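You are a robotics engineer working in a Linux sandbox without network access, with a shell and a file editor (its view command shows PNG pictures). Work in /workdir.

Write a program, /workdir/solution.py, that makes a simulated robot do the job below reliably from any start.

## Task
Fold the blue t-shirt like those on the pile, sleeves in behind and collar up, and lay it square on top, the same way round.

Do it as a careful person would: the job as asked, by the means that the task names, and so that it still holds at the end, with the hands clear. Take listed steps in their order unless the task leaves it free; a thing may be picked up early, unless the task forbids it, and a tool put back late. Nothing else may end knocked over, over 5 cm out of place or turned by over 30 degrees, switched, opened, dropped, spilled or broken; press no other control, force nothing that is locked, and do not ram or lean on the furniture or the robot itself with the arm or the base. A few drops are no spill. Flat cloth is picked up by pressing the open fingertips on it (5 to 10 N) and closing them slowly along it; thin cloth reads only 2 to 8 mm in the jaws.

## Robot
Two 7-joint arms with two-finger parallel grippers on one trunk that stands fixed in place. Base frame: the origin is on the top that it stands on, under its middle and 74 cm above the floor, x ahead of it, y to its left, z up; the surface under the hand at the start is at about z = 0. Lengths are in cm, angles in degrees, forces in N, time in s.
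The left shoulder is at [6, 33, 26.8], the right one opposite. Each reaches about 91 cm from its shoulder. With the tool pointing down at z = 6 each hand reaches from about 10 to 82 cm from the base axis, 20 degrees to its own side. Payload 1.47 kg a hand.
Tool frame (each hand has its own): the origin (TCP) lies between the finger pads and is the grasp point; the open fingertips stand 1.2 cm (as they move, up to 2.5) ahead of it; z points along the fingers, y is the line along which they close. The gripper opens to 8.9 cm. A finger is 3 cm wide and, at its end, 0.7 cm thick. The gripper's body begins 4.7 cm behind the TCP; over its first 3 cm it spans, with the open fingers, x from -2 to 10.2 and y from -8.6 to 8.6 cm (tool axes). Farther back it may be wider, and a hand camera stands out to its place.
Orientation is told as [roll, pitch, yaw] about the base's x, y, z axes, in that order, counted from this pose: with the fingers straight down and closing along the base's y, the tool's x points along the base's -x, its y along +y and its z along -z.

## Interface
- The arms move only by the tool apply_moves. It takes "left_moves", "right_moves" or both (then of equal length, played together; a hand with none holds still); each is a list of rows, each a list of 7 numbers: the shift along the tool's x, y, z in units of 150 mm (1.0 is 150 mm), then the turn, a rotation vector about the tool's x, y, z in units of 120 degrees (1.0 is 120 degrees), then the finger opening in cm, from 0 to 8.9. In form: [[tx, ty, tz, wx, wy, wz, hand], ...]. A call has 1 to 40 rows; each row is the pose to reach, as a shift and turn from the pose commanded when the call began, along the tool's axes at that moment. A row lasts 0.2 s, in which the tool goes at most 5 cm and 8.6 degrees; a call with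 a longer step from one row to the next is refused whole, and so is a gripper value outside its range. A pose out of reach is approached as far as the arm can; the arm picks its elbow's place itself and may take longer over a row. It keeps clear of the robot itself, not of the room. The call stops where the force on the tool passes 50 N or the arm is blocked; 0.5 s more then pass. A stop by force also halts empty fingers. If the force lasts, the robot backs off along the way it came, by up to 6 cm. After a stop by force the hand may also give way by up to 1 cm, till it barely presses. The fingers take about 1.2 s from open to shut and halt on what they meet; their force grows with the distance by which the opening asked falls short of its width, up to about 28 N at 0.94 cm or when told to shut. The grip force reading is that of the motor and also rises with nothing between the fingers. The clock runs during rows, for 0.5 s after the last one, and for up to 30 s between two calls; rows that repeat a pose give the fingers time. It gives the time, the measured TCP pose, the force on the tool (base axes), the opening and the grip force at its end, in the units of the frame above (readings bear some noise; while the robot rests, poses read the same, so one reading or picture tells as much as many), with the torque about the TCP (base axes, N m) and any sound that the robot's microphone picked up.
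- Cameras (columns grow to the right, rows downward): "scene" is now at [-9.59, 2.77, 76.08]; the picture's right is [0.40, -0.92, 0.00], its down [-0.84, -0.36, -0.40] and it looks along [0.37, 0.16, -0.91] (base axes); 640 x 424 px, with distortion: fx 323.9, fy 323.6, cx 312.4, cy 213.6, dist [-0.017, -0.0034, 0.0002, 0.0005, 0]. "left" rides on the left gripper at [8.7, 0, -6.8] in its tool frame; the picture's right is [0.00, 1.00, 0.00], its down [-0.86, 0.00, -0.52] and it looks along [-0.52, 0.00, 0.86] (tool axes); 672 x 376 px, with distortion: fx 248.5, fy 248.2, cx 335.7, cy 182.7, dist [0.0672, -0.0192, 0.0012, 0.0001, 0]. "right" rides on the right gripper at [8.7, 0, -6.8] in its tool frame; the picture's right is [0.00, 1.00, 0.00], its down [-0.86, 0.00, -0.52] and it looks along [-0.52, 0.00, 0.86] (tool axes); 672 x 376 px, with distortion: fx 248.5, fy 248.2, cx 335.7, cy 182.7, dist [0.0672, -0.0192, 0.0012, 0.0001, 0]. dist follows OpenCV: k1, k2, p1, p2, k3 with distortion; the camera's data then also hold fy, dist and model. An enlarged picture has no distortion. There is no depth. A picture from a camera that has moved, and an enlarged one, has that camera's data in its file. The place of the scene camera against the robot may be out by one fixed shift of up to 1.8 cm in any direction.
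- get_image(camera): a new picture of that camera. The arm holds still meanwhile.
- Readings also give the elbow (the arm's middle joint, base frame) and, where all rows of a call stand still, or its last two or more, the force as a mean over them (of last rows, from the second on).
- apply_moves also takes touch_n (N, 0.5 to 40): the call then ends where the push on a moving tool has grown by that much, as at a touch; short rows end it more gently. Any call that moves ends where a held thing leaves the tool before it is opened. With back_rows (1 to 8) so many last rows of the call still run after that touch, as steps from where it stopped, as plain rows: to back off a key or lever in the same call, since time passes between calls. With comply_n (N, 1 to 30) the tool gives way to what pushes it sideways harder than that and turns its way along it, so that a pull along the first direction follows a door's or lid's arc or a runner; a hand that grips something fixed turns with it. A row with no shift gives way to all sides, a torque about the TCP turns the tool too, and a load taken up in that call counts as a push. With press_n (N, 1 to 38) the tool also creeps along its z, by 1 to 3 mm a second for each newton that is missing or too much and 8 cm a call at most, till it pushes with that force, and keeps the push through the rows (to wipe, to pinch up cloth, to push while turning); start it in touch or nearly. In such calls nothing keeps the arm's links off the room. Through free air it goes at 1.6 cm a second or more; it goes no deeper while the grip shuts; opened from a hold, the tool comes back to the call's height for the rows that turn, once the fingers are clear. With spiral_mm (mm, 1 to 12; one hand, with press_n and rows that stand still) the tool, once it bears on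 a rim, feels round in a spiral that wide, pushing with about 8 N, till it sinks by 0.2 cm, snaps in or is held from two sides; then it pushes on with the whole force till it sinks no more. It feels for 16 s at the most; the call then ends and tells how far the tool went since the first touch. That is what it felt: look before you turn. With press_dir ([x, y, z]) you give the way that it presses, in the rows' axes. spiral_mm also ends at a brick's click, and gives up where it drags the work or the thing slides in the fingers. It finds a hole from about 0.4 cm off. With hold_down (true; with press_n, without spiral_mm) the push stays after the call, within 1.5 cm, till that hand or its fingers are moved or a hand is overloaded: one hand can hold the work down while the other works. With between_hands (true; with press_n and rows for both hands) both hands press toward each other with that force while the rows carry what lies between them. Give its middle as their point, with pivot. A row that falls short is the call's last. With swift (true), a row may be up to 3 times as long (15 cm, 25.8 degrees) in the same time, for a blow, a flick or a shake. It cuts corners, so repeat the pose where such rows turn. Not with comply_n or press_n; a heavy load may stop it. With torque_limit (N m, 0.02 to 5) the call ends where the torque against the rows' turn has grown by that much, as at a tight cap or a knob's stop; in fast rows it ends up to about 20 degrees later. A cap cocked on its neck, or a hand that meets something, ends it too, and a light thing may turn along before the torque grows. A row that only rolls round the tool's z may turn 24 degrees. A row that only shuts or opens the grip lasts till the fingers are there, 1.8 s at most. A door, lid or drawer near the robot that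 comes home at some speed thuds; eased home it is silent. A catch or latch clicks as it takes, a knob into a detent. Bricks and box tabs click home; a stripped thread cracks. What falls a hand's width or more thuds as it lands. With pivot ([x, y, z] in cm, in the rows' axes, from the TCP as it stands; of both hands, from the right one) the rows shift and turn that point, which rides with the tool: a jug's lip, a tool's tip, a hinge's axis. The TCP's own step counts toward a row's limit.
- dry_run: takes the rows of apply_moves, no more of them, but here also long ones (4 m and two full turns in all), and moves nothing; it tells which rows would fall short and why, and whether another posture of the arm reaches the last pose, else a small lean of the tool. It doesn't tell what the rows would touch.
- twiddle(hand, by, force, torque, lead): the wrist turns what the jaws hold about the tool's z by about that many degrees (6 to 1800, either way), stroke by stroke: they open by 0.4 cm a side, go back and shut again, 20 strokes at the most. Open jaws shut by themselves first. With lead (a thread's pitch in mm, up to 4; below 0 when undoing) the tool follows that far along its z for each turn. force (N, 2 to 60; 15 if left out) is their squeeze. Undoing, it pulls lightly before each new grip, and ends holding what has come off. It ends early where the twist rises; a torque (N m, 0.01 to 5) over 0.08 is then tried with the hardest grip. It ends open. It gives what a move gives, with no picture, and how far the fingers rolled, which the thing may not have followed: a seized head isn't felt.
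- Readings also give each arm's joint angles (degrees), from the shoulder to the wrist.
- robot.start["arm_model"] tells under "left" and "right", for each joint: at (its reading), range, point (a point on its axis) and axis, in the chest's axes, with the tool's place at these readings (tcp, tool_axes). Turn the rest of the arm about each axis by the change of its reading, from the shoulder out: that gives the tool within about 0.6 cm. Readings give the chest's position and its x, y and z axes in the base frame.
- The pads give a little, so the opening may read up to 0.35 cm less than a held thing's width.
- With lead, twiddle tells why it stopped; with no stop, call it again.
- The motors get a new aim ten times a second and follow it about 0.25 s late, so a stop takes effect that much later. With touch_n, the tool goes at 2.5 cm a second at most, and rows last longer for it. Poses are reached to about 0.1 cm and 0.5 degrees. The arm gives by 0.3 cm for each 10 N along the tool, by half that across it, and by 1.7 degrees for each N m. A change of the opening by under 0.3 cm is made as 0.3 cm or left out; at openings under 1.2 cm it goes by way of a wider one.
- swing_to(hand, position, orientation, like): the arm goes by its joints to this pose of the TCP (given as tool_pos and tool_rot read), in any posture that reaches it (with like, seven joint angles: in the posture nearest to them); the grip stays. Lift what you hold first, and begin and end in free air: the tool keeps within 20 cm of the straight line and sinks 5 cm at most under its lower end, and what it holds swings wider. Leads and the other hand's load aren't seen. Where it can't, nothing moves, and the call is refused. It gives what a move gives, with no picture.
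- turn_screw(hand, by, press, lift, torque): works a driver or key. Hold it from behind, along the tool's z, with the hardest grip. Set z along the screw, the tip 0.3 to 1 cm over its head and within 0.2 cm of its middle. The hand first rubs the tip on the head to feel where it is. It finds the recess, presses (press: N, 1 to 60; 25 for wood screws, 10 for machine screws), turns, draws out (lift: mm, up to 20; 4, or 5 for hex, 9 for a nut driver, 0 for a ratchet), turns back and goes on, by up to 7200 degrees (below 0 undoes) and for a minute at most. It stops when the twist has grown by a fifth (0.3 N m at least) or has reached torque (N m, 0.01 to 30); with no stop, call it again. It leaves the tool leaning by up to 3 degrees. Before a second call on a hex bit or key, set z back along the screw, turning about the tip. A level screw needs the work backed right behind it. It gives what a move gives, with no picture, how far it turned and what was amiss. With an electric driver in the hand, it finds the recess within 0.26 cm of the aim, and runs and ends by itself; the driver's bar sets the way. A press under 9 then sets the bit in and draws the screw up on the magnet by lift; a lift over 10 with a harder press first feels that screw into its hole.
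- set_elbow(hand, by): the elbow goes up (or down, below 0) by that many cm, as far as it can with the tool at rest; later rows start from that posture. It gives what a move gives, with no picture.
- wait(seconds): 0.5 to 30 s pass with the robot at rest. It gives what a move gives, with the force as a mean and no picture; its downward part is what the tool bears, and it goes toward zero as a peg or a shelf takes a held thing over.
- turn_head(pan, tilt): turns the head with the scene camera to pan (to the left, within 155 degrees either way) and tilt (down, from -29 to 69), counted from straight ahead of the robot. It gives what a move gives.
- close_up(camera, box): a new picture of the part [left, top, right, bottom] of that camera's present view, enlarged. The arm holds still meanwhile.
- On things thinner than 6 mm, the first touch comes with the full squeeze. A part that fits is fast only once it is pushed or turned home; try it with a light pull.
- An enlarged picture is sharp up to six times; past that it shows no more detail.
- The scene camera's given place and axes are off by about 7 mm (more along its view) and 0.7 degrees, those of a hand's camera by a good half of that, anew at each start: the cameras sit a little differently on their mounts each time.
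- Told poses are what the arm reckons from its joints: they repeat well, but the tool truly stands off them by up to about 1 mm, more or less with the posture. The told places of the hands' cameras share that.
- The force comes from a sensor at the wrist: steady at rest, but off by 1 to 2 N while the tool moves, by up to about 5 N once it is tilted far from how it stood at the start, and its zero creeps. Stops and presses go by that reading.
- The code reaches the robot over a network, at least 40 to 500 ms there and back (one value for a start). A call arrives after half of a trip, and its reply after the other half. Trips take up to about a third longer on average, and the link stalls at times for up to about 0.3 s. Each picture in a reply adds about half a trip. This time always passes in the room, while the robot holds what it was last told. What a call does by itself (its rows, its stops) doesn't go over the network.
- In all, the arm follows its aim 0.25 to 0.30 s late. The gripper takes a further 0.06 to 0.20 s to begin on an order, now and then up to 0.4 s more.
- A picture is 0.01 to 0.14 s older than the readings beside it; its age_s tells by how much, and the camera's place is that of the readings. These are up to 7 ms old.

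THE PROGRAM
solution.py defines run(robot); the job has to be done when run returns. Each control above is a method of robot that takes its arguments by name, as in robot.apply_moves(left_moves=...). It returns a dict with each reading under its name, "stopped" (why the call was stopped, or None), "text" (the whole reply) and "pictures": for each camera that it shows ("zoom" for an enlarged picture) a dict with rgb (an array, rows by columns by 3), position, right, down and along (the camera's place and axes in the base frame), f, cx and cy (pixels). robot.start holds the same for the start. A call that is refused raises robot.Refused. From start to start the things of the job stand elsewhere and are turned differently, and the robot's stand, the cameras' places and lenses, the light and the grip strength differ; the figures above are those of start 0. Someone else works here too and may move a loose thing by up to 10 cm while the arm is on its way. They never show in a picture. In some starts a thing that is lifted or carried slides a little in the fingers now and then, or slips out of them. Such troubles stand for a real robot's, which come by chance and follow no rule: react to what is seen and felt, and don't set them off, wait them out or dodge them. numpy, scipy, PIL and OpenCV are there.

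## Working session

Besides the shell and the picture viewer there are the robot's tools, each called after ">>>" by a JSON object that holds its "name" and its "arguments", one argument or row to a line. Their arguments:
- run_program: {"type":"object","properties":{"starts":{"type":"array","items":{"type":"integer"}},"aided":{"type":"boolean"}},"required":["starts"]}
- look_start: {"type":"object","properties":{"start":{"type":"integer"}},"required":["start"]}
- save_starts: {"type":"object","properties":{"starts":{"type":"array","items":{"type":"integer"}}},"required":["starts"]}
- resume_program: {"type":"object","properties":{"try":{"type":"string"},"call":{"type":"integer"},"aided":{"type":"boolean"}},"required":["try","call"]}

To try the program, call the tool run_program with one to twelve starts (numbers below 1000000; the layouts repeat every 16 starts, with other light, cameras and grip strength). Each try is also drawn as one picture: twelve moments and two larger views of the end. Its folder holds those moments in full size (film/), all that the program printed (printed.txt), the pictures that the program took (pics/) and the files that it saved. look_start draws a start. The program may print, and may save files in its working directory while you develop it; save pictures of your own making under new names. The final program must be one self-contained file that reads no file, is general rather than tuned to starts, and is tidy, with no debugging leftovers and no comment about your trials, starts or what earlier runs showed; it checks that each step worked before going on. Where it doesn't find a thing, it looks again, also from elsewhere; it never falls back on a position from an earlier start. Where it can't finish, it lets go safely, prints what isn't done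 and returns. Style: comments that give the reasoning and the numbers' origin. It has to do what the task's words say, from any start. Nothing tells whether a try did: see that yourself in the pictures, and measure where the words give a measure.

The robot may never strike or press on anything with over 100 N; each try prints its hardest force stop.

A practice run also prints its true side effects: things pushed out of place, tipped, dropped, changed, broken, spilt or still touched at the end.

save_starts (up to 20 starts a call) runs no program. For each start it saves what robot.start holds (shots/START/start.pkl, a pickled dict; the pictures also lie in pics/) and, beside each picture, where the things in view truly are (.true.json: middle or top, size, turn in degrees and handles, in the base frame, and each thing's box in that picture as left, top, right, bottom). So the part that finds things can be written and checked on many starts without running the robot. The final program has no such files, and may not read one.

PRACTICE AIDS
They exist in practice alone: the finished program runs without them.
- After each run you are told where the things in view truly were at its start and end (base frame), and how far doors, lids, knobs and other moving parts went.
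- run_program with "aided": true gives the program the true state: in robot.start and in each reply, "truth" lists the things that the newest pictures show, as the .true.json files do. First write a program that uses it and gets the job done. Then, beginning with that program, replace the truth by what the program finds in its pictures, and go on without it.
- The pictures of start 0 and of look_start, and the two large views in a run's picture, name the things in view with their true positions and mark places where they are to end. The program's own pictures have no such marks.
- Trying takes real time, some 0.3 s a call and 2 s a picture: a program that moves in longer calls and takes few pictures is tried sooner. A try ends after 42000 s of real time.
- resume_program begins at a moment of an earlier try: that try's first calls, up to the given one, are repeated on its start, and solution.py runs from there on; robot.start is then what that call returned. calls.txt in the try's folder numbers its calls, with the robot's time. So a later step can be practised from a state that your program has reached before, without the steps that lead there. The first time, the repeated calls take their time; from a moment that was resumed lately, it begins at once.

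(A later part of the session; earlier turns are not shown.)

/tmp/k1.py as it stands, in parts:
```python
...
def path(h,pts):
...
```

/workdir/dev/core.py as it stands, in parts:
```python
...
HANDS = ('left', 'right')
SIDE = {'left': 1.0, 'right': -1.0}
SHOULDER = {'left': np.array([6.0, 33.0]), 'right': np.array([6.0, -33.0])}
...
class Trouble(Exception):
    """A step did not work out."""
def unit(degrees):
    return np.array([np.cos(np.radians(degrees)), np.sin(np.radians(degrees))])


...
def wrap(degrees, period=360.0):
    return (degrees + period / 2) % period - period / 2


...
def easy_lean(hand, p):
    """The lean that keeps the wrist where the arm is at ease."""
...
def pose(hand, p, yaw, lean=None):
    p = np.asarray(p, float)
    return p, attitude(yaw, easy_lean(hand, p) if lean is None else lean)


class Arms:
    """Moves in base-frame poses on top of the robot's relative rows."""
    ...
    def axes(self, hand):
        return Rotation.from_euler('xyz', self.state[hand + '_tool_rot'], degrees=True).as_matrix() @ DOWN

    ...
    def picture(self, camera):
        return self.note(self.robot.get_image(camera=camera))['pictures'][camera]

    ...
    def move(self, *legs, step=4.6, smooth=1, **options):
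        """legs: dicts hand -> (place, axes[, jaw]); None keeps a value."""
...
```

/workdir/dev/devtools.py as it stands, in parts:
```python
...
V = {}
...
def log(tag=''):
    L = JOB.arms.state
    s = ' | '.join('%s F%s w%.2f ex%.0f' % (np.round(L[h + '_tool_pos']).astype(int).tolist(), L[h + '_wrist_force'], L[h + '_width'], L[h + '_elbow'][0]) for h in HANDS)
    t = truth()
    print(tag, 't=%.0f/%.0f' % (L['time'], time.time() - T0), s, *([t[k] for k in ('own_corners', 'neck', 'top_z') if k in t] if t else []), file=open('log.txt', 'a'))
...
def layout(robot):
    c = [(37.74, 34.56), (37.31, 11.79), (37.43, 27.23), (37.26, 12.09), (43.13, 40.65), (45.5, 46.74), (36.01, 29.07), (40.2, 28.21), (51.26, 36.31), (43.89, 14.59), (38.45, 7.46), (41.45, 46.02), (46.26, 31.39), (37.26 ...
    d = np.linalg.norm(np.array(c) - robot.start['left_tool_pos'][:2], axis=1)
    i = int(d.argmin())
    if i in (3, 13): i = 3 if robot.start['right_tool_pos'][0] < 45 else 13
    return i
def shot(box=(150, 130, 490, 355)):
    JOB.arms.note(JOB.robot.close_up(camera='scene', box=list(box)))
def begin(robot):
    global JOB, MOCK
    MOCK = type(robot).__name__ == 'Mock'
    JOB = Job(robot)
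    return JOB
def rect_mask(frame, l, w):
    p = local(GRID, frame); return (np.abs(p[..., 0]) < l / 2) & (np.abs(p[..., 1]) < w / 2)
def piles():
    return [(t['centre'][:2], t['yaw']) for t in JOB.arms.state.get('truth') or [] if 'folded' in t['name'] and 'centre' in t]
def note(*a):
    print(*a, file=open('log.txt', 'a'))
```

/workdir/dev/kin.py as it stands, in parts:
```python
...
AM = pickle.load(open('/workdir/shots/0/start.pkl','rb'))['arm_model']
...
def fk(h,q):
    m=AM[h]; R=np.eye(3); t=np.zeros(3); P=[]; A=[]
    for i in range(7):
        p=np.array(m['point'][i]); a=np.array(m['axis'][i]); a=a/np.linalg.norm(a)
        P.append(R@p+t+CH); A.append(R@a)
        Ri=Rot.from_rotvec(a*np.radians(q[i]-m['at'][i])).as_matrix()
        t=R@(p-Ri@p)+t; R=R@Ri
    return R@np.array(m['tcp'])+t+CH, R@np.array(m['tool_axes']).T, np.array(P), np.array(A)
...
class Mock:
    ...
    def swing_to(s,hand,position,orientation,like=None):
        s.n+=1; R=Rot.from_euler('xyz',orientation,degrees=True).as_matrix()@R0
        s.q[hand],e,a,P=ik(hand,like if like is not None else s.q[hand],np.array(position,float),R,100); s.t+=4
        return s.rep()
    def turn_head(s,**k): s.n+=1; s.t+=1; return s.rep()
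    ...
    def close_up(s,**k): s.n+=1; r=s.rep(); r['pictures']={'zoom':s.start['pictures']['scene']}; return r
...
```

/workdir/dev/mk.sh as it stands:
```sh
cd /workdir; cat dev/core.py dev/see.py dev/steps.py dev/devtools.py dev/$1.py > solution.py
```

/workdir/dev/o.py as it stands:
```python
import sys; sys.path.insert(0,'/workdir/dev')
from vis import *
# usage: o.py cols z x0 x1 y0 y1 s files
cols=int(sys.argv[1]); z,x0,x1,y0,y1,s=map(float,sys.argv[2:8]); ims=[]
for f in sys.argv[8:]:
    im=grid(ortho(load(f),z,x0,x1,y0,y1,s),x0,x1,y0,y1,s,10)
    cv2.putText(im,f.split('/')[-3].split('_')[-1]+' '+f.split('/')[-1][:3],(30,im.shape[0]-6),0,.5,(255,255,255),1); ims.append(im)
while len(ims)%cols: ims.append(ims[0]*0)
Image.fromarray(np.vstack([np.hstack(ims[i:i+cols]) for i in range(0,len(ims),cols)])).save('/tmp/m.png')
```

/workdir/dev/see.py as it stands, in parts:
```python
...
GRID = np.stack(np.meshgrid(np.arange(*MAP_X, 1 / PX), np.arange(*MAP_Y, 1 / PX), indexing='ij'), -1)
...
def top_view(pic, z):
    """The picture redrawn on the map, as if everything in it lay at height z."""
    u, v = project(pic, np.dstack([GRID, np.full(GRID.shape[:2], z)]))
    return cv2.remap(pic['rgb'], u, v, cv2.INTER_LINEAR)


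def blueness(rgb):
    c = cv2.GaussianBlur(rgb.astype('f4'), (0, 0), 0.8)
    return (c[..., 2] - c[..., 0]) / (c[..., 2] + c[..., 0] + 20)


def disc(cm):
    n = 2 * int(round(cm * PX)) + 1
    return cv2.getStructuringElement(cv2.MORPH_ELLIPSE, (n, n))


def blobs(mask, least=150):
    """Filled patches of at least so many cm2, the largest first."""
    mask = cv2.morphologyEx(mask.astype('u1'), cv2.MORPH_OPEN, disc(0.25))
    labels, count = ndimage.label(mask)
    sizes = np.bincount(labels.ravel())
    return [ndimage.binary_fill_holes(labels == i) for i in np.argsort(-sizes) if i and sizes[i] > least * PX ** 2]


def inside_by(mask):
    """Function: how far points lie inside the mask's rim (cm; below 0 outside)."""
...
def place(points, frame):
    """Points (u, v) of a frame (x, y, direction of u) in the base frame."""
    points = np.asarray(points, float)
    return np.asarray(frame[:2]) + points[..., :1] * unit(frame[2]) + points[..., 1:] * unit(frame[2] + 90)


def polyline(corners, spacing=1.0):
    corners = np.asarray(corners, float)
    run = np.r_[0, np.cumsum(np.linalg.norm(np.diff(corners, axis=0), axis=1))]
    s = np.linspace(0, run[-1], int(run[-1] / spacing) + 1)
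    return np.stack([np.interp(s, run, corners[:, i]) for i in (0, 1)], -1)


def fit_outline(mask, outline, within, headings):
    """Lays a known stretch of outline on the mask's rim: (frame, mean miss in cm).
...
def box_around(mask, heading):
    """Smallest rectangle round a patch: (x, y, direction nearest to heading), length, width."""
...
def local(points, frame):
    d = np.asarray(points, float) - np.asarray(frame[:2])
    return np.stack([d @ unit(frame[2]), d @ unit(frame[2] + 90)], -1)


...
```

```bash
cd /workdir && cp dev/steps.py dev/steps_old15.py && python3 - <<'E'
import sys; sys.path.insert(0,'/workdir/dev')
from kin import *
p,R,P,A=fk('left',AM['left']['at'])
print(P.round(1)); print('tcp',p.round(1),'wrist->tcp',np.linalg.norm(p-P[5]).round(1),(R.T@(p-P[5])).round(1),(R.T@(p-P[4])).round(1), 'upper',np.linalg.norm(P[3]-P[1]).round(1),'fore',np.linalg.norm(P[5]-P[3]).round(1))
for j4 in (0,10,20,30,40,60,150,160,170,175,180):
    q=np.array([0,0,0,j4,0,0,0.]); P=fk('left',q)[2]; print(j4,np.linalg.norm(P[5]-P[1]).round(1),end='; ')
E
grep -n "" runs/015_start8/calls.txt | tail -3 | cut -c1-400; tail -3 runs/015_start8/log.txt | cut -c1-200; tail -2 runs/015_start4/log.txt | cut -c1-200; grep -E "^(pressed|dragged)" runs/015_start*/log.txt | cut -c1-110
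```

```text
[[ 6.  33.  26.8]
 [ 6.  33.  26.8]
 [-5.8 17.2 48.5]
 [-1.4 17.8 51.3]
 [31.  31.1 54.4]
 [31.  31.1 54.4]
 [37.7 34.6 44.7]]
tcp [37.8 34.6 29.7] wrist->tcp 25.8 [-6.8  3.5 24.7] [-6.8  3.5 24.7] upper 29.8 fore 35.1
0 63.6; 10 64.5; 20 64.9; 30 64.8; 40 64.2; 60 61.5; 150 29.3; 160 24.2; 170 19.1; 175 16.5; 180 13.9; 63:63 151.1 s apply_moves
64:64 151.1 s get_image
65:65 155.1 s apply_moves
packet [ 37.   -6.4 -90. ] 36.5 37.2 t=135/2131 [42, 27, 36] F[-0.4, 0.1, -0.1] w8.88 ex5 | [42, -27, 36] F[0.2, -0.7, 0.2] w8.88 ex-0 [[35.9, 2.8, 0.1], [43.2, -0.8, 0.1], [41.1, -2.0, 1.9], [32.6, 4
pinch t=144/2231 [53, 2, 3] F[-1.3, -0.5, 8.3] w0.44 ex31 | [21, 3, 3] F[0.2, 0.1, 7.7] w0.37 ex13 [[36.0, 2.8, 0.1], [43.2, -0.8, 0.1], [41.0, -1.6, 1.7], [32.5, 4.8, 0.4]] [37.8, 9.6, 2.2] 4.0
over t=151/2390 [49, 60, 36] F[0.0, -1.0, -0.6] w0.41 ex9 | [59, 29, 36] F[-0.2, 1.4, 0.7] w0.33 ex22 [[38.6, 16.4, 0.6], [44.4, 23.3, 3.1], [48.7, 48.6, 26.0], [56.1, 33.6, 21.0]] [49.7, 43.7, 30.0] 
over t=156/2477 [52, 61, 35] F[-0.3, -0.8, -1.0] w0.33 ex12 | [55, 28, 35] F[-0.1, -0.5, 0.4] w0.63 ex23 [[40.4, 40.6, 4.1], [48.5, 60.0, 29.0], [49.0, 56.1, 20.5], [55.3, 31.2, 21.0]] [48.4, 43.4, 27
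laid t=159/2561 [27, 58, 8] F[-0.3, -1.6, 0.4] w0.33 ex-8 | [30, 26, 8] F[0.0, 0.6, 0.3] w0.63 ex20 [[40.3, 40.6, 4.1], [26.6, 56.1, 2.5], [36.3, 53.4, 4.0], [35.6, 27.0, 0.6]] [20.6, 40.3, 4.1] 9.3
runs/015_start0/log.txt:pressed t=121/2171 [32, 74, 5] F[-3.0, -1.8, 7.5] w8.93 ex-4 | [38, -42, 28] F[-0.1, -
runs/015_start0/log.txt:dragged t=124/2179 [42, 46, 5] F[-0.7, 4.3, 11.7] w8.96 ex6 | [38, -42, 28] F[-0.1, -0
runs/015_start1/log.txt:pressed t=121/2058 [31, 56, 5] F[-0.6, 0.2, 3.6] w8.88 ex-5 | [38, -42, 28] F[0.2, 0.4
runs/015_start1/log.txt:dragged t=124/2067 [49, 44, 5] F[-3.0, 4.7, 12.0] w8.92 ex13 | [38, -42, 28] F[0.2, 0.
runs/015_start14/log.txt:pressed t=122/2177 [32, 73, 5] F[-0.5, 0.7, 5.9] w8.93 ex-2 | [38, -42, 28] F[0.1, 0.
runs/015_start14/log.txt:dragged t=126/2187 [42, 39, 5] F[0.2, 6.8, 12.6] w8.96 ex9 | [38, -42, 28] F[0.1, 0.3
runs/015_start2/log.txt:pressed t=121/2089 [32, 58, 5] F[-1.7, -0.3, 6.5] w8.92 ex-5 | [38, -42, 28] F[-0.7, -
runs/015_start2/log.txt:dragged t=124/2098 [45, 44, 5] F[-1.2, 6.1, 12.5] w9.00 ex9 | [38, -42, 28] F[-0.4, -0
runs/015_start3/log.txt:pressed t=139/2205 [37, 56, 5] F[-1.7, -0.6, 6.0] w8.89 ex2 | [38, -42, 28] F[-0.3, 0.
runs/015_start3/log.txt:dragged t=141/2210 [37, 44, 5] F[-0.4, 6.8, 12.0] w8.93 ex4 | [38, -42, 28] F[-0.3, 0.
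runs/015_start4/log.txt:pressed t=124/2164 [33, 64, 5] F[-1.7, -1.0, 6.1] w8.92 ex-4 | [38, -42, 28] F[-0.1, -
runs/015_start4/log.txt:dragged t=126/2171 [37, 42, 5] F[0.4, 5.2, 12.1] w8.92 ex3 | [38, -42, 28] F[-0.2, -0.
runs/015_start5/log.txt:pressed t=120/2078 [32, 63, 5] F[-3.2, -1.7, 8.6] w8.92 ex-5 | [38, -42, 28] F[-0.1, 0
runs/015_start5/log.txt:dragged t=123/2086 [37, 45, 5] F[0.1, 7.7, 12.8] w8.92 ex1 | [38, -42, 28] F[0.0, 0.1,
runs/015_start8/log.txt:pressed t=124/2104 [32, 61, 5] F[-2.2, -1.5, 7.2] w8.92 ex-4 | [38, -42, 28] F[0.3, -0
runs/015_start8/log.txt:dragged t=127/2113 [46, 42, 5] F[-1.0, 6.6, 11.8] w8.95 ex11 | [38, -42, 28] F[0.2, -0
```

```bash
cd /workdir
rm -f /tmp/m.png; f=""; for s in 0 1 2 3 6 7 8 9 10 11 13 14; do z=($(ls runs/014_start$s/pics/*_left.png)); k=1; case $s in 0|11|14) k=2;; esac; f="$f ${z[$k]}"; done; python3 dev/o.py 4 0 -10 62 35 112 4.6 $f
```

```text
(no output)
```

View /tmp/m.png

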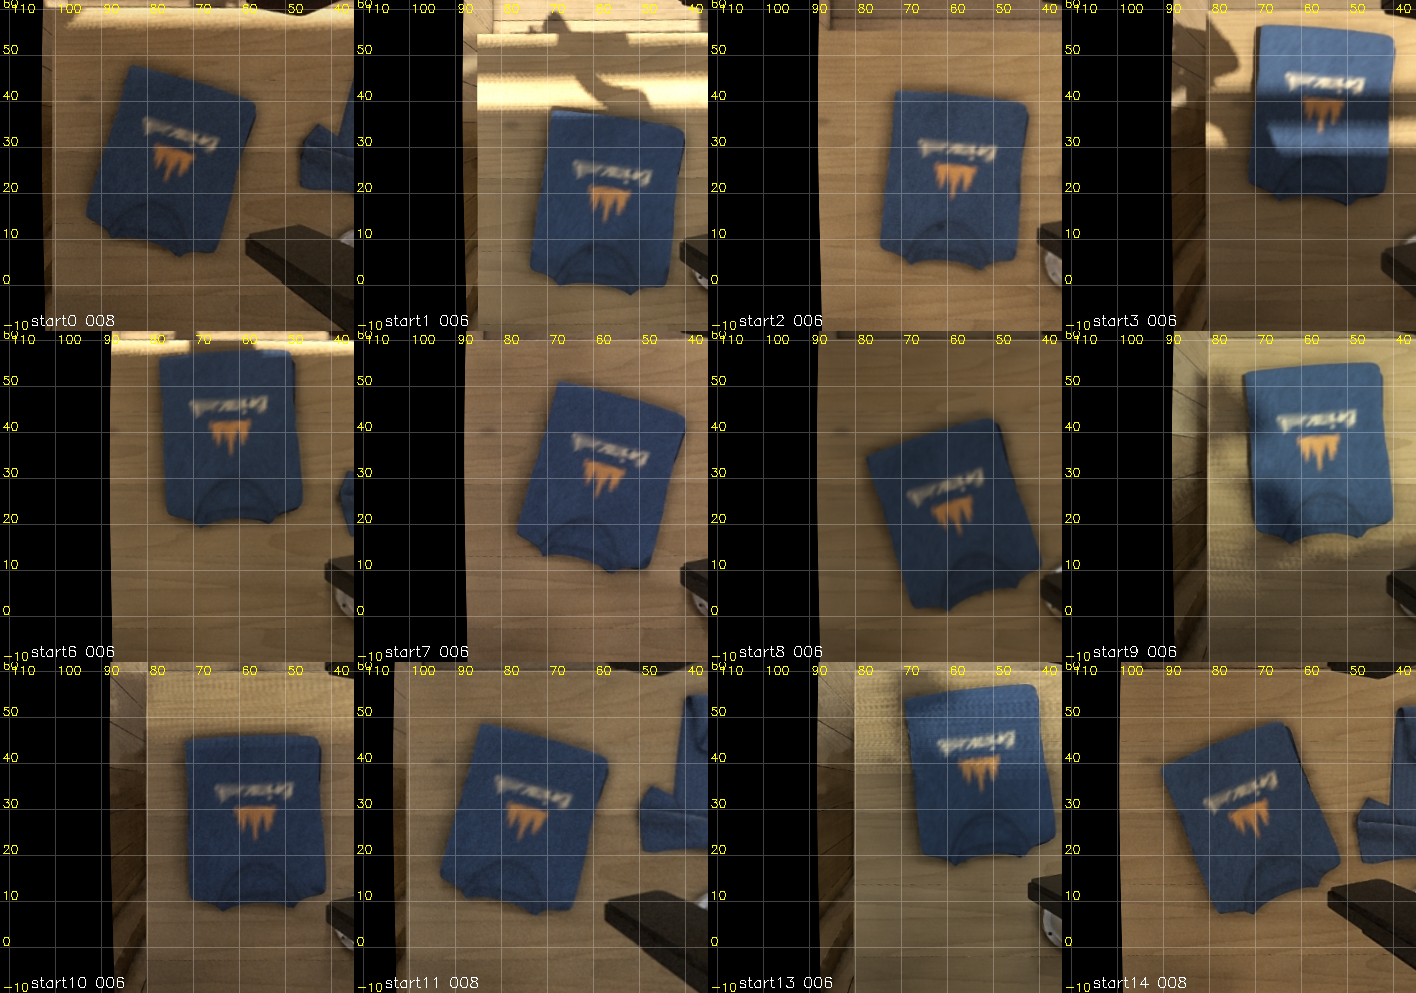

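```bash
cd /workdir && cat > dev/steps.py <<'E'


TOP_EDGE = [(5.0, -19), (1.7, -9.2), (0, -7.3), (1.5, -5), (2.2, 0), (1.5, 5), (0, 7.3), (1.7, 9.2), (5.0, 19)]
OUTWARD = {'left': 270.0, 'right': 90.0}
SWING = 6
FOLD = 14.3
PILE_TOP = 3.9


class Job:
    def __init__(self, robot):
        self.robot = robot
        self.arms = Arms(robot)

    def go(self, *legs, **options):
        why = self.arms.move(*legs, **options)
        if why:
            raise Trouble('a move ended early: ' + why + ' '.join(l for l in self.arms.state['text'].split('\n') if 'out of reach' in l))

    def travel(self, goals, jaw=None):
        """goals: hand -> (place, yaw[, lean]). The yaw goes the way round that the wrist allows."""
        arms = self.arms
        self.go({h: (*pose(h, (arms.at(h) + g[0]) / 2, (arms.yaw(h) + g[1]) / 2), jaw) for h, g in goals.items()},
                {h: pose(h, *g) for h, g in goals.items()})

    def square_up(self, hand):
        self.arms.note(self.robot.swing_to(hand=hand, position=[42.0, 27 * SIDE[hand], 36.0],
                                           orientation=[0.0, 0.0, wrap(OUTWARD[hand])],
                                           like=[10, -20, 0, 115, 0, 90, 100]))

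    def unfold_arms(self):
        for hand in HANDS[::-1]:
            self.square_up(hand)

    def park(self, hands=HANDS):
        self.travel({h: ((42, 27 * SIDE[h], 36), OUTWARD[h]) for h in hands}, 8.9)
        for h in hands:
            if abs(self.arms.state[h + '_joint angles'][2]) > 12:
                self.square_up(h)

    def survey(self, z=0.4, pile=None):
        self.park()
        self.pics = [self.arms.picture(h) for h in HANDS]
        blue = np.where(GRID[..., 1] > 0, *[blueness(top_view(p, z)) for p in self.pics]) > 0.08
        found = blobs(blue & (GRID[..., 1] < 43) & (True if pile is None else local(GRID, pile)[..., 1] < -16.5))
        return found[0]

    def look_at_pile(self, near=(30, 60), z=3.5):
        for _ in range(2):
            self.travel({'left': ((max(36, near[0] + 4), near[1] - 1, 44), 270, (0, 19))}, 8.9)
            self.pile_pic = self.arms.picture('left')
            if MOCK: return np.array(V['mockpile'], float), 35, 28
            blue = blueness(top_view(self.pile_pic, z)) > 0.08
            masks = blobs(cv2.morphologyEx(blue.astype('u1'), cv2.MORPH_OPEN, disc(1.0)) & (GRID[..., 1] > min(24, near[1] - 22)))
            mask = min(masks, key=lambda m: np.linalg.norm(GRID[m].mean(0) - near))
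            mask = cv2.dilate(mask.astype('u1'), disc(1.5)).astype(bool) & blue
            frame, length, width = box_around(mask, 0)
            if abs(frame[1] - near[1]) < 7:
                break
            near = frame[:2]
        return frame, length, width

    def shove(self, pile, goal, half=(18.6, 14.3)):
        """Slides the pile straight to goal with the open left fingers against one side."""
        arms = self.arms
        way = local(goal, pile)
        axis = int(abs(way[1]) > abs(way[0]))
        normal = np.eye(2)[axis] * np.sign(way[axis])
        spot = (-0.6, 0) - way / abs(way[axis]) * half[axis]
        spot[axis] = -normal[axis] * (half[axis] + 1.5)
        yaw = pile[2] + (180, 90)[axis]
        lean = place(normal * 2.0, (0, 0, pile[2]))

        def at(point, z):
            return (*place(point, pile), z), yaw, lean
        start = spot - normal * 3.5
        self.travel({'left': at(start, 11)}, 8.9)
        self.go({'left': pose('left', *at(start, 6.5))}, {'left': pose('left', *at(start, 1.9))}, touch_n=8.0)
        log('down')
        self.go({'left': pose('left', *at(spot, 1.9))}, {'left': pose('left', *at(spot + way, 1.9))}, step=2.0)
        log('pushed')
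        arms.move({'left': pose('left', *at(spot + way - normal * 2.5, 1.9))})
        self.go({'left': pose('left', *at(spot + way - normal * 2.5, 11))})
        return np.r_[goal, pile[2]]

    def pinch(self, spots, opening=5.0, force=7.0):
        """spots: hand -> (xy, yaw)"""
        arms = self.arms
        poses = {}
        for h, (xy, yaw) in spots.items():
            across = unit(yaw)
            lean = easy_lean(h, (*xy, 3.0))
            poses[h] = pose(h, (*xy, 4.4), yaw, across * np.clip(lean @ across * (1.7 if lean @ (xy - SHOULDER[h]) > 0 else 1), -32, 32))
        self.go({h: (p - 7 * R[:, 2], R, opening) for h, (p, R) in poses.items()}, poses)
        arms.move({**{h: () for h in spots}, 'rows': 6}, press_n=force)
        arms.move({h: (None, None, 0.0) for h in spots}, press_n=force)
        log('pinch')

    def let_go(self, hands=HANDS, opening=4.0):
        arms = self.arms
        self.go({h: (None, None, opening) for h in hands},
                {h: (arms.at(h) + [0, 0, 9],) for h in hands})

    def back_off(self, hands=HANDS, opening=3.0):
        arms = self.arms
        self.go({h: (None, None, opening) for h in hands}, {h: (arms.at(h) - 8 * arms.axes(h)[:, 2],) for h in hands})

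    @staticmethod
    def pair(x, half, z, y=0.0, yaws=OUTWARD, lean=None, **extra):
        return {**{h: pose(h, (x, y + half * SIDE[h], z), yaws[h], lean) for h in HANDS}, **extra}

    def shake_out(self, mask):
        points = GRID[cv2.erode(mask.astype('u1'), disc(2.6)) > 0]
        spots = {h: points[np.argmax(points @ unit(42 * SIDE[h]))] for h in HANDS}
        half = np.linalg.norm(spots['left'] - spots['right']) / 2
        self.pinch({h: (spots[h], OUTWARD[h]) for h in HANDS})
        self.go(self.pair(46, half, 25), self.pair(41, half, 52), self.pair(29, half, 54, rows=4), self.pair(29, half, 54, rows=3),
                self.pair(54, half, 27), self.pair(51, half, 5), smooth=SWING)
        log('laid')
        self.let_go()

    def fold_half(self, collar):
        half = V.get('half2', 20.0)
        u = V.get('u2', 7.5)
        yaws = {'left': 180, 'right': 180}
        spots = {h: place((u, half * SIDE[h]), collar) for h in HANDS}
        self.pinch({h: (spots[h], yaws[h] + collar[2]) for h in HANDS}, V.get('open2', 4.5))
        half -= V.get('less2', 0.9)
        y0 = V.get('y0', -13.0)
        P = lambda x, z, y=y0, **k: self.pair(x, half, z, y=y, yaws=yaws, **k)
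        hem, rev = V.get('hem2', 22.0), V.get('rev2', 32.5)
        self.go(P(38, 20, -2), P(41, 48, -7), P(36, 63), P(hem + 1, 65.5, lean=(0, 0)), smooth=SWING)
        log('hung'); self.arms.picture('scene')
        far = hem + 62.5 - rev + V.get('lead2', 1.0)
        end = far - rev + 3.5 - V.get('pull2', 0.5)
        back = V.get('back2', 1.0)
        tip = (-25, 0)
        self.go(P(hem + 1, 63, lean=(0, 0)), P(hem + 14, 49), P(far, rev), P(far, rev - 0.5, rows=2), P(far - 14, rev - 13),
                P(end - back, 5.5, lean=tip), P(end, 3.5, lean=tip, rows=3), smooth=3)
        log('laid')
        self.back_off(opening=4.0)
        return np.array([end - u, y0, 0])

    def fold_sides(self, collar, mask, pile):
        arms = self.arms
        line = np.stack([np.arange(10, 55, 0.25), np.full(180, -FOLD)], -1)
        length = line[inside_by(mask)(place(line, collar)) > 0][-1, 0]
        ends = {'right': V.get('u3', 8.5), 'left': length - V.get('in3', 3.0)}
        log('grips %s L=%.1f' % (collar.round(1), length))
        spots = {h: place((ends[h], -FOLD), collar) for h in HANDS}
        self.travel({'right': ((spots['right'][0] + 2, spots['right'][1] - 2, 16), 180), 'left': ((spots['left'][0] - 3, spots['left'][1] + 8, 18), 180)})
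        self.pinch({h: (spots[h], 180 + collar[2]) for h in HANDS}, V.get('open3', 5.0), V.get('force3', 8.0))
        ends['left'] += V.get('taut3', 0.3)

        def S(frame, v, z, right, left=None, **extra):
            side = unit(frame[2] + 90)
            leg = {}
            for h, lean in (('right', right), ('left', left)):
                p = np.r_[place((ends[h] - length / 2, v), frame), z]
                leg[h] = pose(h, p, 180 + frame[2], None if lean is None else side * lean)
            return {**leg, **extra}
        start = np.r_[place((length / 2, -FOLD), collar), collar[2]]
        between = lambda f, y: np.array([start[0] + f * (pile[0] - start[0]), y, start[2] + f * (pile[2] - start[2])])
        top = V.get('top3', 45)
        legs = [S(between(0.1, start[1] + 11), 0, 16, None), S(between(0.4, start[1] + 23), 0, 32, 25), S(between(0.8, 9), 0, top - 1, 55),
                S(pile, -9, top, 70)]
        if top < 50: legs.append(S(pile, 3, top - 1, 70))
        turn = V.get('turn3', 15.0) - 2.3
        z = V.get('rev3', 31.0) + PILE_TOP - 1.5
        self.go(*legs, S(pile, turn, z, 70, 0), S(pile, turn, z - 0.5, 70, 0), smooth=4)
        log('far'); arms.picture('scene')
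        lean = V.get('lean3', 35)
        self.go(S(pile, -3.5, z - 15, 50, 15), S(pile, -V.get('end3', 13.2), PILE_TOP + 3.6, lean, lean), smooth=3)
        log('laid')
        self.back_off(opening=V.get('release3', 3.0))
E
cat > dev/x7.py <<'E'
def run(robot):
    job = begin(robot); n = layout(robot)
    V['mockpile'] = {0: [26.3, 74.7, -16], 1: [19, 57.6, -8], 8: [22.3, 58.4, 18], 14: [27.2, 70.3, 22], 2: [23, 59.2, -5], 13: [36.8, 53.2, 7]}.get(n, [36.6, 67.6, -10])
    V.update({0: {},
              1: {'top3': 57},
              2: {'u3': 10, 'back2': 0},
              3: {'rev2': 31, 'u3': 7.5, 'top3': 57, 'open3': 6},
              4: {'rev2': 34, 'u3': 10, 'back2': 2, 'open3': 4},
              5: {'lead2': 2.5, 'pull2': 1.5, 'lean3': 50, 'top3': 57},
              8: {'rev2': 31, 'in3': 4.5, 'rev3': 29.5},
              14: {'back2': 0, 'rev3': 32.5, 'lean3': 25}}.get(n, {}))
    job.arms.note(robot.turn_head(pan=0, tilt=52))
    job.unfold_arms()
    if not DRY:
        job.shake_out(job.survey(1.2))
        mask = job.survey()
        collar, miss = fit_outline(mask, polyline(TOP_EDGE), (8, 0), range(-30, 31, 5))
        log('collar %s %.2f' % (collar.round(1), miss))
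        if MOCK: collar = np.array([28, 0, 0])
        guess = job.fold_half(collar)
        mask = job.survey(0.8); shot((170, 150, 550, 390))
    home, l, w = job.look_at_pile(); note('home', home.round(1), round(l, 1), round(w, 1), piles())
    goal = np.array([36 + 0.08 * abs(home[2]), 33 + 0.15 * abs(home[2])])
    pile = home
    via = None
    if home[0] < goal[0] - 3:
        via = np.array([goal[0], home[1] - 0.12 * (goal[0] - home[0])])
        V['mockpile'] = pile = job.shove(pile, via)
        pile, l, w = job.look_at_pile(via); note('via', via.round(1), 'got', pile.round(1), round(l, 1), round(w, 1), piles())
    V['mockpile'] = job.shove(pile, goal)
    pile, l, w = job.look_at_pile(goal); note('goal', goal.round(1), 'got', pile.round(1), round(l, 1), round(w, 1), piles())
    mask = job.survey(0.8, pile)
    collar, miss = fit_outline(mask, polyline(TOP_EDGE), (8, 0), range(-30, 31, 5))
    log('collar %s %.2f' % (collar.round(1), miss))
    if MOCK: mask = rect_mask(guess + [18, 0, 0], 36.5, 48)
    if MOCK or miss > 0.5 or np.linalg.norm(collar[:2] - guess[:2]) > 4.5: collar = guess
    job.arms.note(robot.turn_head(pan=25, tilt=55))
    job.fold_sides(collar, mask, pile)
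    job.travel({'right': ((36, -10, 28), 180)}); job.park()
    p, l, w = job.look_at_pile(goal, 5.0); log('placed'); note('placed', p.round(1), round(l, 1), round(w, 1), piles())
    job.arms.note(robot.close_up(camera='left', box=[130, 0, 540, 300])); shot((100, 130, 400, 330))
    if via is not None: pile = job.shove(pile, via)
    V['mockpile'] = job.shove(pile, home[:2])
    q, l, w = job.look_at_pile(home[:2], 5.0); note('end', q.round(1), round(l, 1), round(w, 1), piles()); log('end')
    job.arms.note(robot.close_up(camera='left', box=[130, 0, 540, 300]))
DRY = False
E
python3 - <<'E'
s=open('/workdir/dev/devtools.py').read()
s=s.replace("""'%s F%s w%.2f ex%.0f' % (np.round(L[h + '_tool_pos']).astype(int).tolist(), L[h + '_wrist_force'], L[h + '_width'], L[h + '_elbow'][0])""","""'%s F%s w%.2f e%s j3=%.0f' % (np.round(L[h + '_tool_pos']).astype(int).tolist(), L[h + '_wrist_force'], L[h + '_width'], np.round(L[h + '_elbow']).astype(int).tolist(), L[h + '_joint angles'][2])""")
open('/workdir/dev/devtools.py','w').write(s)
E
sh dev/mk.sh x7; for s in 0 1 2 3 8 14 ; do echo "== $s"; python3 dev/kin.py $s 2>&1 | tail -12; done
```

```text
== 0
   mock call 32 left err=0 ang=0 ex=-16 ey=73 j4=127 j4m=126 j6=74 j7=52 j5=68 gap=66 [15. 77. 11.] WALL
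   mock call 33 left err=0 ang=0 ex=-15 ey=72 j4=125 j4m=84 j6=86 j7=59 j5=60 gap=66 [41. 72. 44.] WALL
   mock call 48 left err=0 ang=0 ex=21 ey=15 j4=69 j4m=51 j6=64 j7=69 j5=24 gap=10 [ 27. -27.  11.] [ 49. -27.   4.] GAP
   mock call 48 right err=0 ang=0 ex=-0 ey=-29 j4=167 j4m=152 j6=76 j7=11 j5=4 gap=10 [ 27. -27.  11.] [ 25. -27.   4.] GAP
   mock call 49 left err=0 ang=0 ex=22 ey=9 j4=51 j4m=51 j6=58 j7=69 j5=23 gap=14 [ 25. -27.   4.] [ 49. -27.   4.] GAP
   mock call 49 right err=0 ang=0 ex=3 ey=-29 j4=167 j4m=167 j6=49 j7=9 j5=5 gap=14 [ 25. -27.   4.] [ 25. -27.   4.] GAP
   mock call 50 left err=0 ang=0 ex=22 ey=9 j4=51 j4m=51 j6=58 j7=68 j5=23 gap=14 [ 25. -27.   4.] [ 49. -27.   4.] GAP
   mock call 50 right err=0 ang=0 ex=3 ey=-29 j4=167 j4m=167 j6=49 j7=9 j5=5 gap=14 [ 25. -27.   4.] [ 25. -27.   4.] GAP
   mock call 51 left err=0 ang=0 ex=11 ey=42 j4=94 j4m=54 j6=99 j7=68 j5=22 gap=14 [28. 39. 44.] [55. 43. 33.] GAP
   mock call 51 right err=0 ang=0 ex=-7 ey=26 j4=166 j4m=58 j6=72 j7=74 j5=52 gap=14 [28. 39. 44.] [32. 50. 33.] GAP
   mock call 55 right err=0 ang=0 ex=5 ey=1 j4=135 j4m=123 j6=72 j7=73 j5=13 gap=8 [30.  5. 21.] [ 36. -10.  28.] GAP
sim time 149.00000000000003
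== 1
   mock call 36 left err=0 ang=0 ex=21 ey=69 j4=114 j4m=114 j6=47 j7=170 j5=27 gap=66 [37. 75.  2.] J7
   mock call 37 left err=0 ang=0 ex=13 ey=67 j4=153 j4m=118 j6=40 j7=169 j5=26 gap=66 [36. 50.  2.] J7
   mock call 48 left err=0 ang=0 ex=21 ey=15 j4=69 j4m=51 j6=64 j7=69 j5=24 gap=10 [ 27. -27.  11.] [ 49. -27.   4.] GAP
   mock call 48 right err=0 ang=0 ex=-0 ey=-29 j4=167 j4m=152 j6=76 j7=11 j5=4 gap=10 [ 27. -27.  11.] [ 25. -27.   4.] GAP
   mock call 49 left err=0 ang=0 ex=22 ey=9 j4=51 j4m=51 j6=58 j7=69 j5=23 gap=14 [ 25. -27.   4.] [ 49. -27.   4.] GAP
   mock call 49 right err=0 ang=0 ex=3 ey=-29 j4=167 j4m=167 j6=49 j7=9 j5=5 gap=14 [ 25. -27.   4.] [ 25. -27.   4.] GAP
   mock call 50 left err=0 ang=0 ex=22 ey=9 j4=51 j4m=51 j6=58 j7=68 j5=23 gap=14 [ 25. -27.   4.] [ 49. -27.   4.] GAP
   mock call 50 right err=0 ang=0 ex=3 ey=-29 j4=167 j4m=167 j6=49 j7=9 j5=5 gap=14 [ 25. -27.   4.] [ 25. -27.   4.] GAP
   mock call 51 left err=0 ang=0 ex=7 ey=43 j4=98 j4m=54 j6=90 j7=68 j5=22 gap=13 [27. 31. 52.] [54. 45. 33.] GAP
   mock call 51 right err=0 ang=0 ex=-7 ey=24 j4=166 j4m=69 j6=73 j7=46 j5=44 gap=13 [27. 31. 52.] [29. 48. 33.] GAP
   mock call 55 right err=0 ang=0 ex=3 ey=-1 j4=137 j4m=124 j6=72 j7=60 j5=26 gap=10 [30.  4. 21.] [ 36. -10.  28.] GAP
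sim time 141.40000000000003
== 2
   mock call 47 left err=0 ang=0 ex=1 ey=34 j4=118 j4m=73 j6=82 j7=97 j5=12 gap=15 [ 28. -29.  16.] [ 46. -19.  18.] GAP
   mock call 47 right err=0 ang=0 ex=-3 ey=-28 j4=149 j4m=120 j6=85 j7=89 j5=3 gap=15 [ 28. -29.  16.] [ 28. -29.  16.] GAP
   mock call 48 left err=0 ang=0 ex=21 ey=15 j4=69 j4m=51 j6=64 j7=69 j5=24 gap=9 [ 28. -27.  11.] [ 49. -27.   4.] GAP
   mock call 48 right err=0 ang=0 ex=-1 ey=-29 j4=166 j4m=152 j6=73 j7=11 j5=4 gap=9 [ 28. -27.  11.] [ 26. -27.   4.] GAP
   mock call 49 left err=0 ang=0 ex=22 ey=9 j4=51 j4m=51 j6=58 j7=69 j5=24 gap=13 [ 26. -27.   4.] [ 49. -27.   4.] GAP
   mock call 49 right err=0 ang=0 ex=4 ey=-29 j4=166 j4m=166 j6=46 j7=10 j5=4 gap=13 [ 26. -27.   4.] [ 26. -27.   4.] GAP
   mock call 50 left err=0 ang=0 ex=22 ey=9 j4=51 j4m=51 j6=58 j7=69 j5=23 gap=13 [ 26. -27.   4.] [ 49. -27.   4.] GAP
   mock call 50 right err=0 ang=0 ex=4 ey=-29 j4=166 j4m=166 j6=46 j7=10 j5=4 gap=13 [ 26. -27.   4.] [ 26. -27.   4.] GAP
   mock call 51 left err=0 ang=0 ex=11 ey=43 j4=100 j4m=54 j6=100 j7=68 j5=23 gap=13 [ 26. -27.   5.] [53. 45. 33.] GAP
   mock call 51 right err=0 ang=0 ex=-6 ey=24 j4=166 j4m=66 j6=71 j7=34 j5=78 gap=13 [ 26. -27.   5.] [30. 47. 33.] GAP
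   mock call 55 right err=0 ang=0 ex=4 ey=-1 j4=136 j4m=124 j6=72 j7=58 j5=34 gap=11 [31.  3. 21.] [ 36. -10.  28.] GAP
sim time 143.20000000000005
== 3
   mock call 29 left err=0 ang=0 ex=21 ey=81 j4=85 j4m=85 j6=57 j7=169 j5=15 gap=66 [37. 87.  2.] J7
   mock call 30 left err=0 ang=0 ex=13 ey=79 j4=152 j4m=91 j6=49 j7=169 j5=15 gap=66 [36. 51.  2.] J7
   mock call 41 left err=0 ang=0 ex=21 ey=15 j4=69 j4m=46 j6=61 j7=70 j5=26 gap=10 [ 28. -27.  11.] [ 52. -27.   4.] GAP
   mock call 41 right err=0 ang=0 ex=-1 ey=-29 j4=166 j4m=152 j6=72 j7=11 j5=3 gap=10 [ 28. -27.  11.] [ 27. -27.   4.] GAP
   mock call 42 left err=0 ang=0 ex=22 ey=9 j4=46 j4m=46 j6=58 j7=69 j5=26 gap=14 [ 27. -27.   4.] [ 52. -27.   4.] GAP
   mock call 42 right err=0 ang=0 ex=4 ey=-29 j4=166 j4m=166 j6=45 j7=10 j5=3 gap=14 [ 27. -27.   4.] [ 27. -27.   4.] GAP
   mock call 43 left err=0 ang=0 ex=22 ey=9 j4=46 j4m=46 j6=57 j7=68 j5=25 gap=14 [ 27. -27.   4.] [ 52. -27.   4.] GAP
   mock call 43 right err=0 ang=0 ex=4 ey=-29 j4=166 j4m=166 j6=45 j7=10 j5=3 gap=14 [ 27. -27.   4.] [ 27. -27.   4.] GAP
   mock call 44 left err=0 ang=0 ex=7 ey=43 j4=97 j4m=50 j6=91 j7=68 j5=25 gap=12 [25. 29. 54.] [54. 44. 33.] GAP
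   mock call 44 right err=0 ang=0 ex=-6 ey=24 j4=166 j4m=69 j6=70 j7=62 j5=41 gap=12 [25. 29. 54.] [29. 49. 33.] GAP
   mock call 48 right err=0 ang=0 ex=2 ey=-1 j4=138 j4m=124 j6=72 j7=63 j5=18 gap=10 [30.  4. 21.] [ 36. -10.  28.] GAP
sim time 125.40000000000006
== 8
   mock call 31 left err=0 ang=0 ex=-22 ey=55 j4=165 j4m=165 j6=71 j7=4 j5=85 gap=66 [13. 58.  2.] WALL
   mock call 32 left err=0 ang=0 ex=-22 ey=54 j4=165 j4m=163 j6=80 j7=9 j5=73 gap=66 [13. 58. 11.] WALL
   mock call 33 left err=0 ang=0 ex=-21 ey=56 j4=159 j4m=101 j6=89 j7=74 j5=54 gap=66 [41. 56. 44.] WALL
   mock call 48 left err=0 ang=0 ex=21 ey=15 j4=69 j4m=49 j6=62 j7=69 j5=25 gap=9 [ 29. -27.  11.] [ 50. -27.   4.] GAP
   mock call 48 right err=0 ang=0 ex=-1 ey=-29 j4=166 j4m=152 j6=70 j7=11 j5=3 gap=9 [ 29. -27.  11.] [ 28. -27.   4.] GAP
   mock call 49 left err=0 ang=0 ex=22 ey=9 j4=49 j4m=49 j6=58 j7=69 j5=25 gap=13 [ 28. -27.   4.] [ 50. -27.   4.] GAP
   mock call 49 right err=0 ang=0 ex=4 ey=-29 j4=166 j4m=166 j6=43 j7=10 j5=3 gap=13 [ 28. -27.   4.] [ 28. -27.   4.] GAP
   mock call 50 left err=0 ang=0 ex=22 ey=9 j4=49 j4m=49 j6=58 j7=69 j5=24 gap=13 [ 28. -27.   4.] [ 50. -27.   4.] GAP
   mock call 50 right err=0 ang=0 ex=4 ey=-29 j4=166 j4m=166 j6=43 j7=10 j5=3 gap=13 [ 28. -27.   4.] [ 28. -27.   4.] GAP
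   mock call 51 left err=0 ang=0 ex=8 ey=49 j4=109 j4m=52 j6=100 j7=68 j5=24 gap=13 [ 28. -27.   5.] [47. 52. 31.] GAP
   mock call 51 right err=0 ang=0 ex=-5 ey=21 j4=166 j4m=74 j6=70 j7=29 j5=83 gap=13 [ 28. -27.   5.] [24. 45. 31.] GAP
sim time 141.00000000000006
== 14
   mock call 31 left err=0 ang=0 ex=-17 ey=66 j4=143 j4m=143 j6=56 j7=9 j5=74 gap=66 [13. 70.  2.] WALL
   mock call 32 left err=0 ang=0 ex=-17 ey=66 j4=143 j4m=142 j6=66 j7=15 j5=66 gap=66 [13. 70. 11.] WALL
   mock call 33 left err=0 ang=0 ex=-15 ey=65 j4=139 j4m=90 j6=83 j7=57 j5=53 gap=66 [42. 68. 44.] WALL
   mock call 48 left err=0 ang=0 ex=21 ey=15 j4=69 j4m=51 j6=64 j7=69 j5=24 gap=10 [ 27. -27.  11.] [ 49. -27.   4.] GAP
   mock call 48 right err=0 ang=0 ex=-0 ey=-29 j4=167 j4m=152 j6=76 j7=11 j5=4 gap=10 [ 27. -27.  11.] [ 25. -27.   4.] GAP
   mock call 49 left err=0 ang=0 ex=22 ey=9 j4=51 j4m=51 j6=58 j7=69 j5=23 gap=14 [ 25. -27.   4.] [ 49. -27.   4.] GAP
   mock call 49 right err=0 ang=0 ex=3 ey=-29 j4=167 j4m=167 j6=49 j7=9 j5=5 gap=14 [ 25. -27.   4.] [ 25. -27.   4.] GAP
   mock call 50 left err=0 ang=0 ex=22 ey=9 j4=51 j4m=51 j6=58 j7=68 j5=23 gap=14 [ 25. -27.   4.] [ 49. -27.   4.] GAP
   mock call 50 right err=0 ang=0 ex=3 ey=-29 j4=167 j4m=167 j6=49 j7=9 j5=5 gap=14 [ 25. -27.   4.] [ 25. -27.   4.] GAP
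   mock call 51 left err=0 ang=0 ex=9 ey=50 j4=102 j4m=54 j6=101 j7=68 j5=22 gap=14 [ 25. -27.   5.] [47. 54. 34.] GAP
   mock call 51 right err=0 ang=0 ex=-6 ey=20 j4=166 j4m=71 j6=74 j7=31 j5=78 gap=14 [ 25. -27.   5.] [24. 45. 34.] GAP
sim time 142.00000000000006
```

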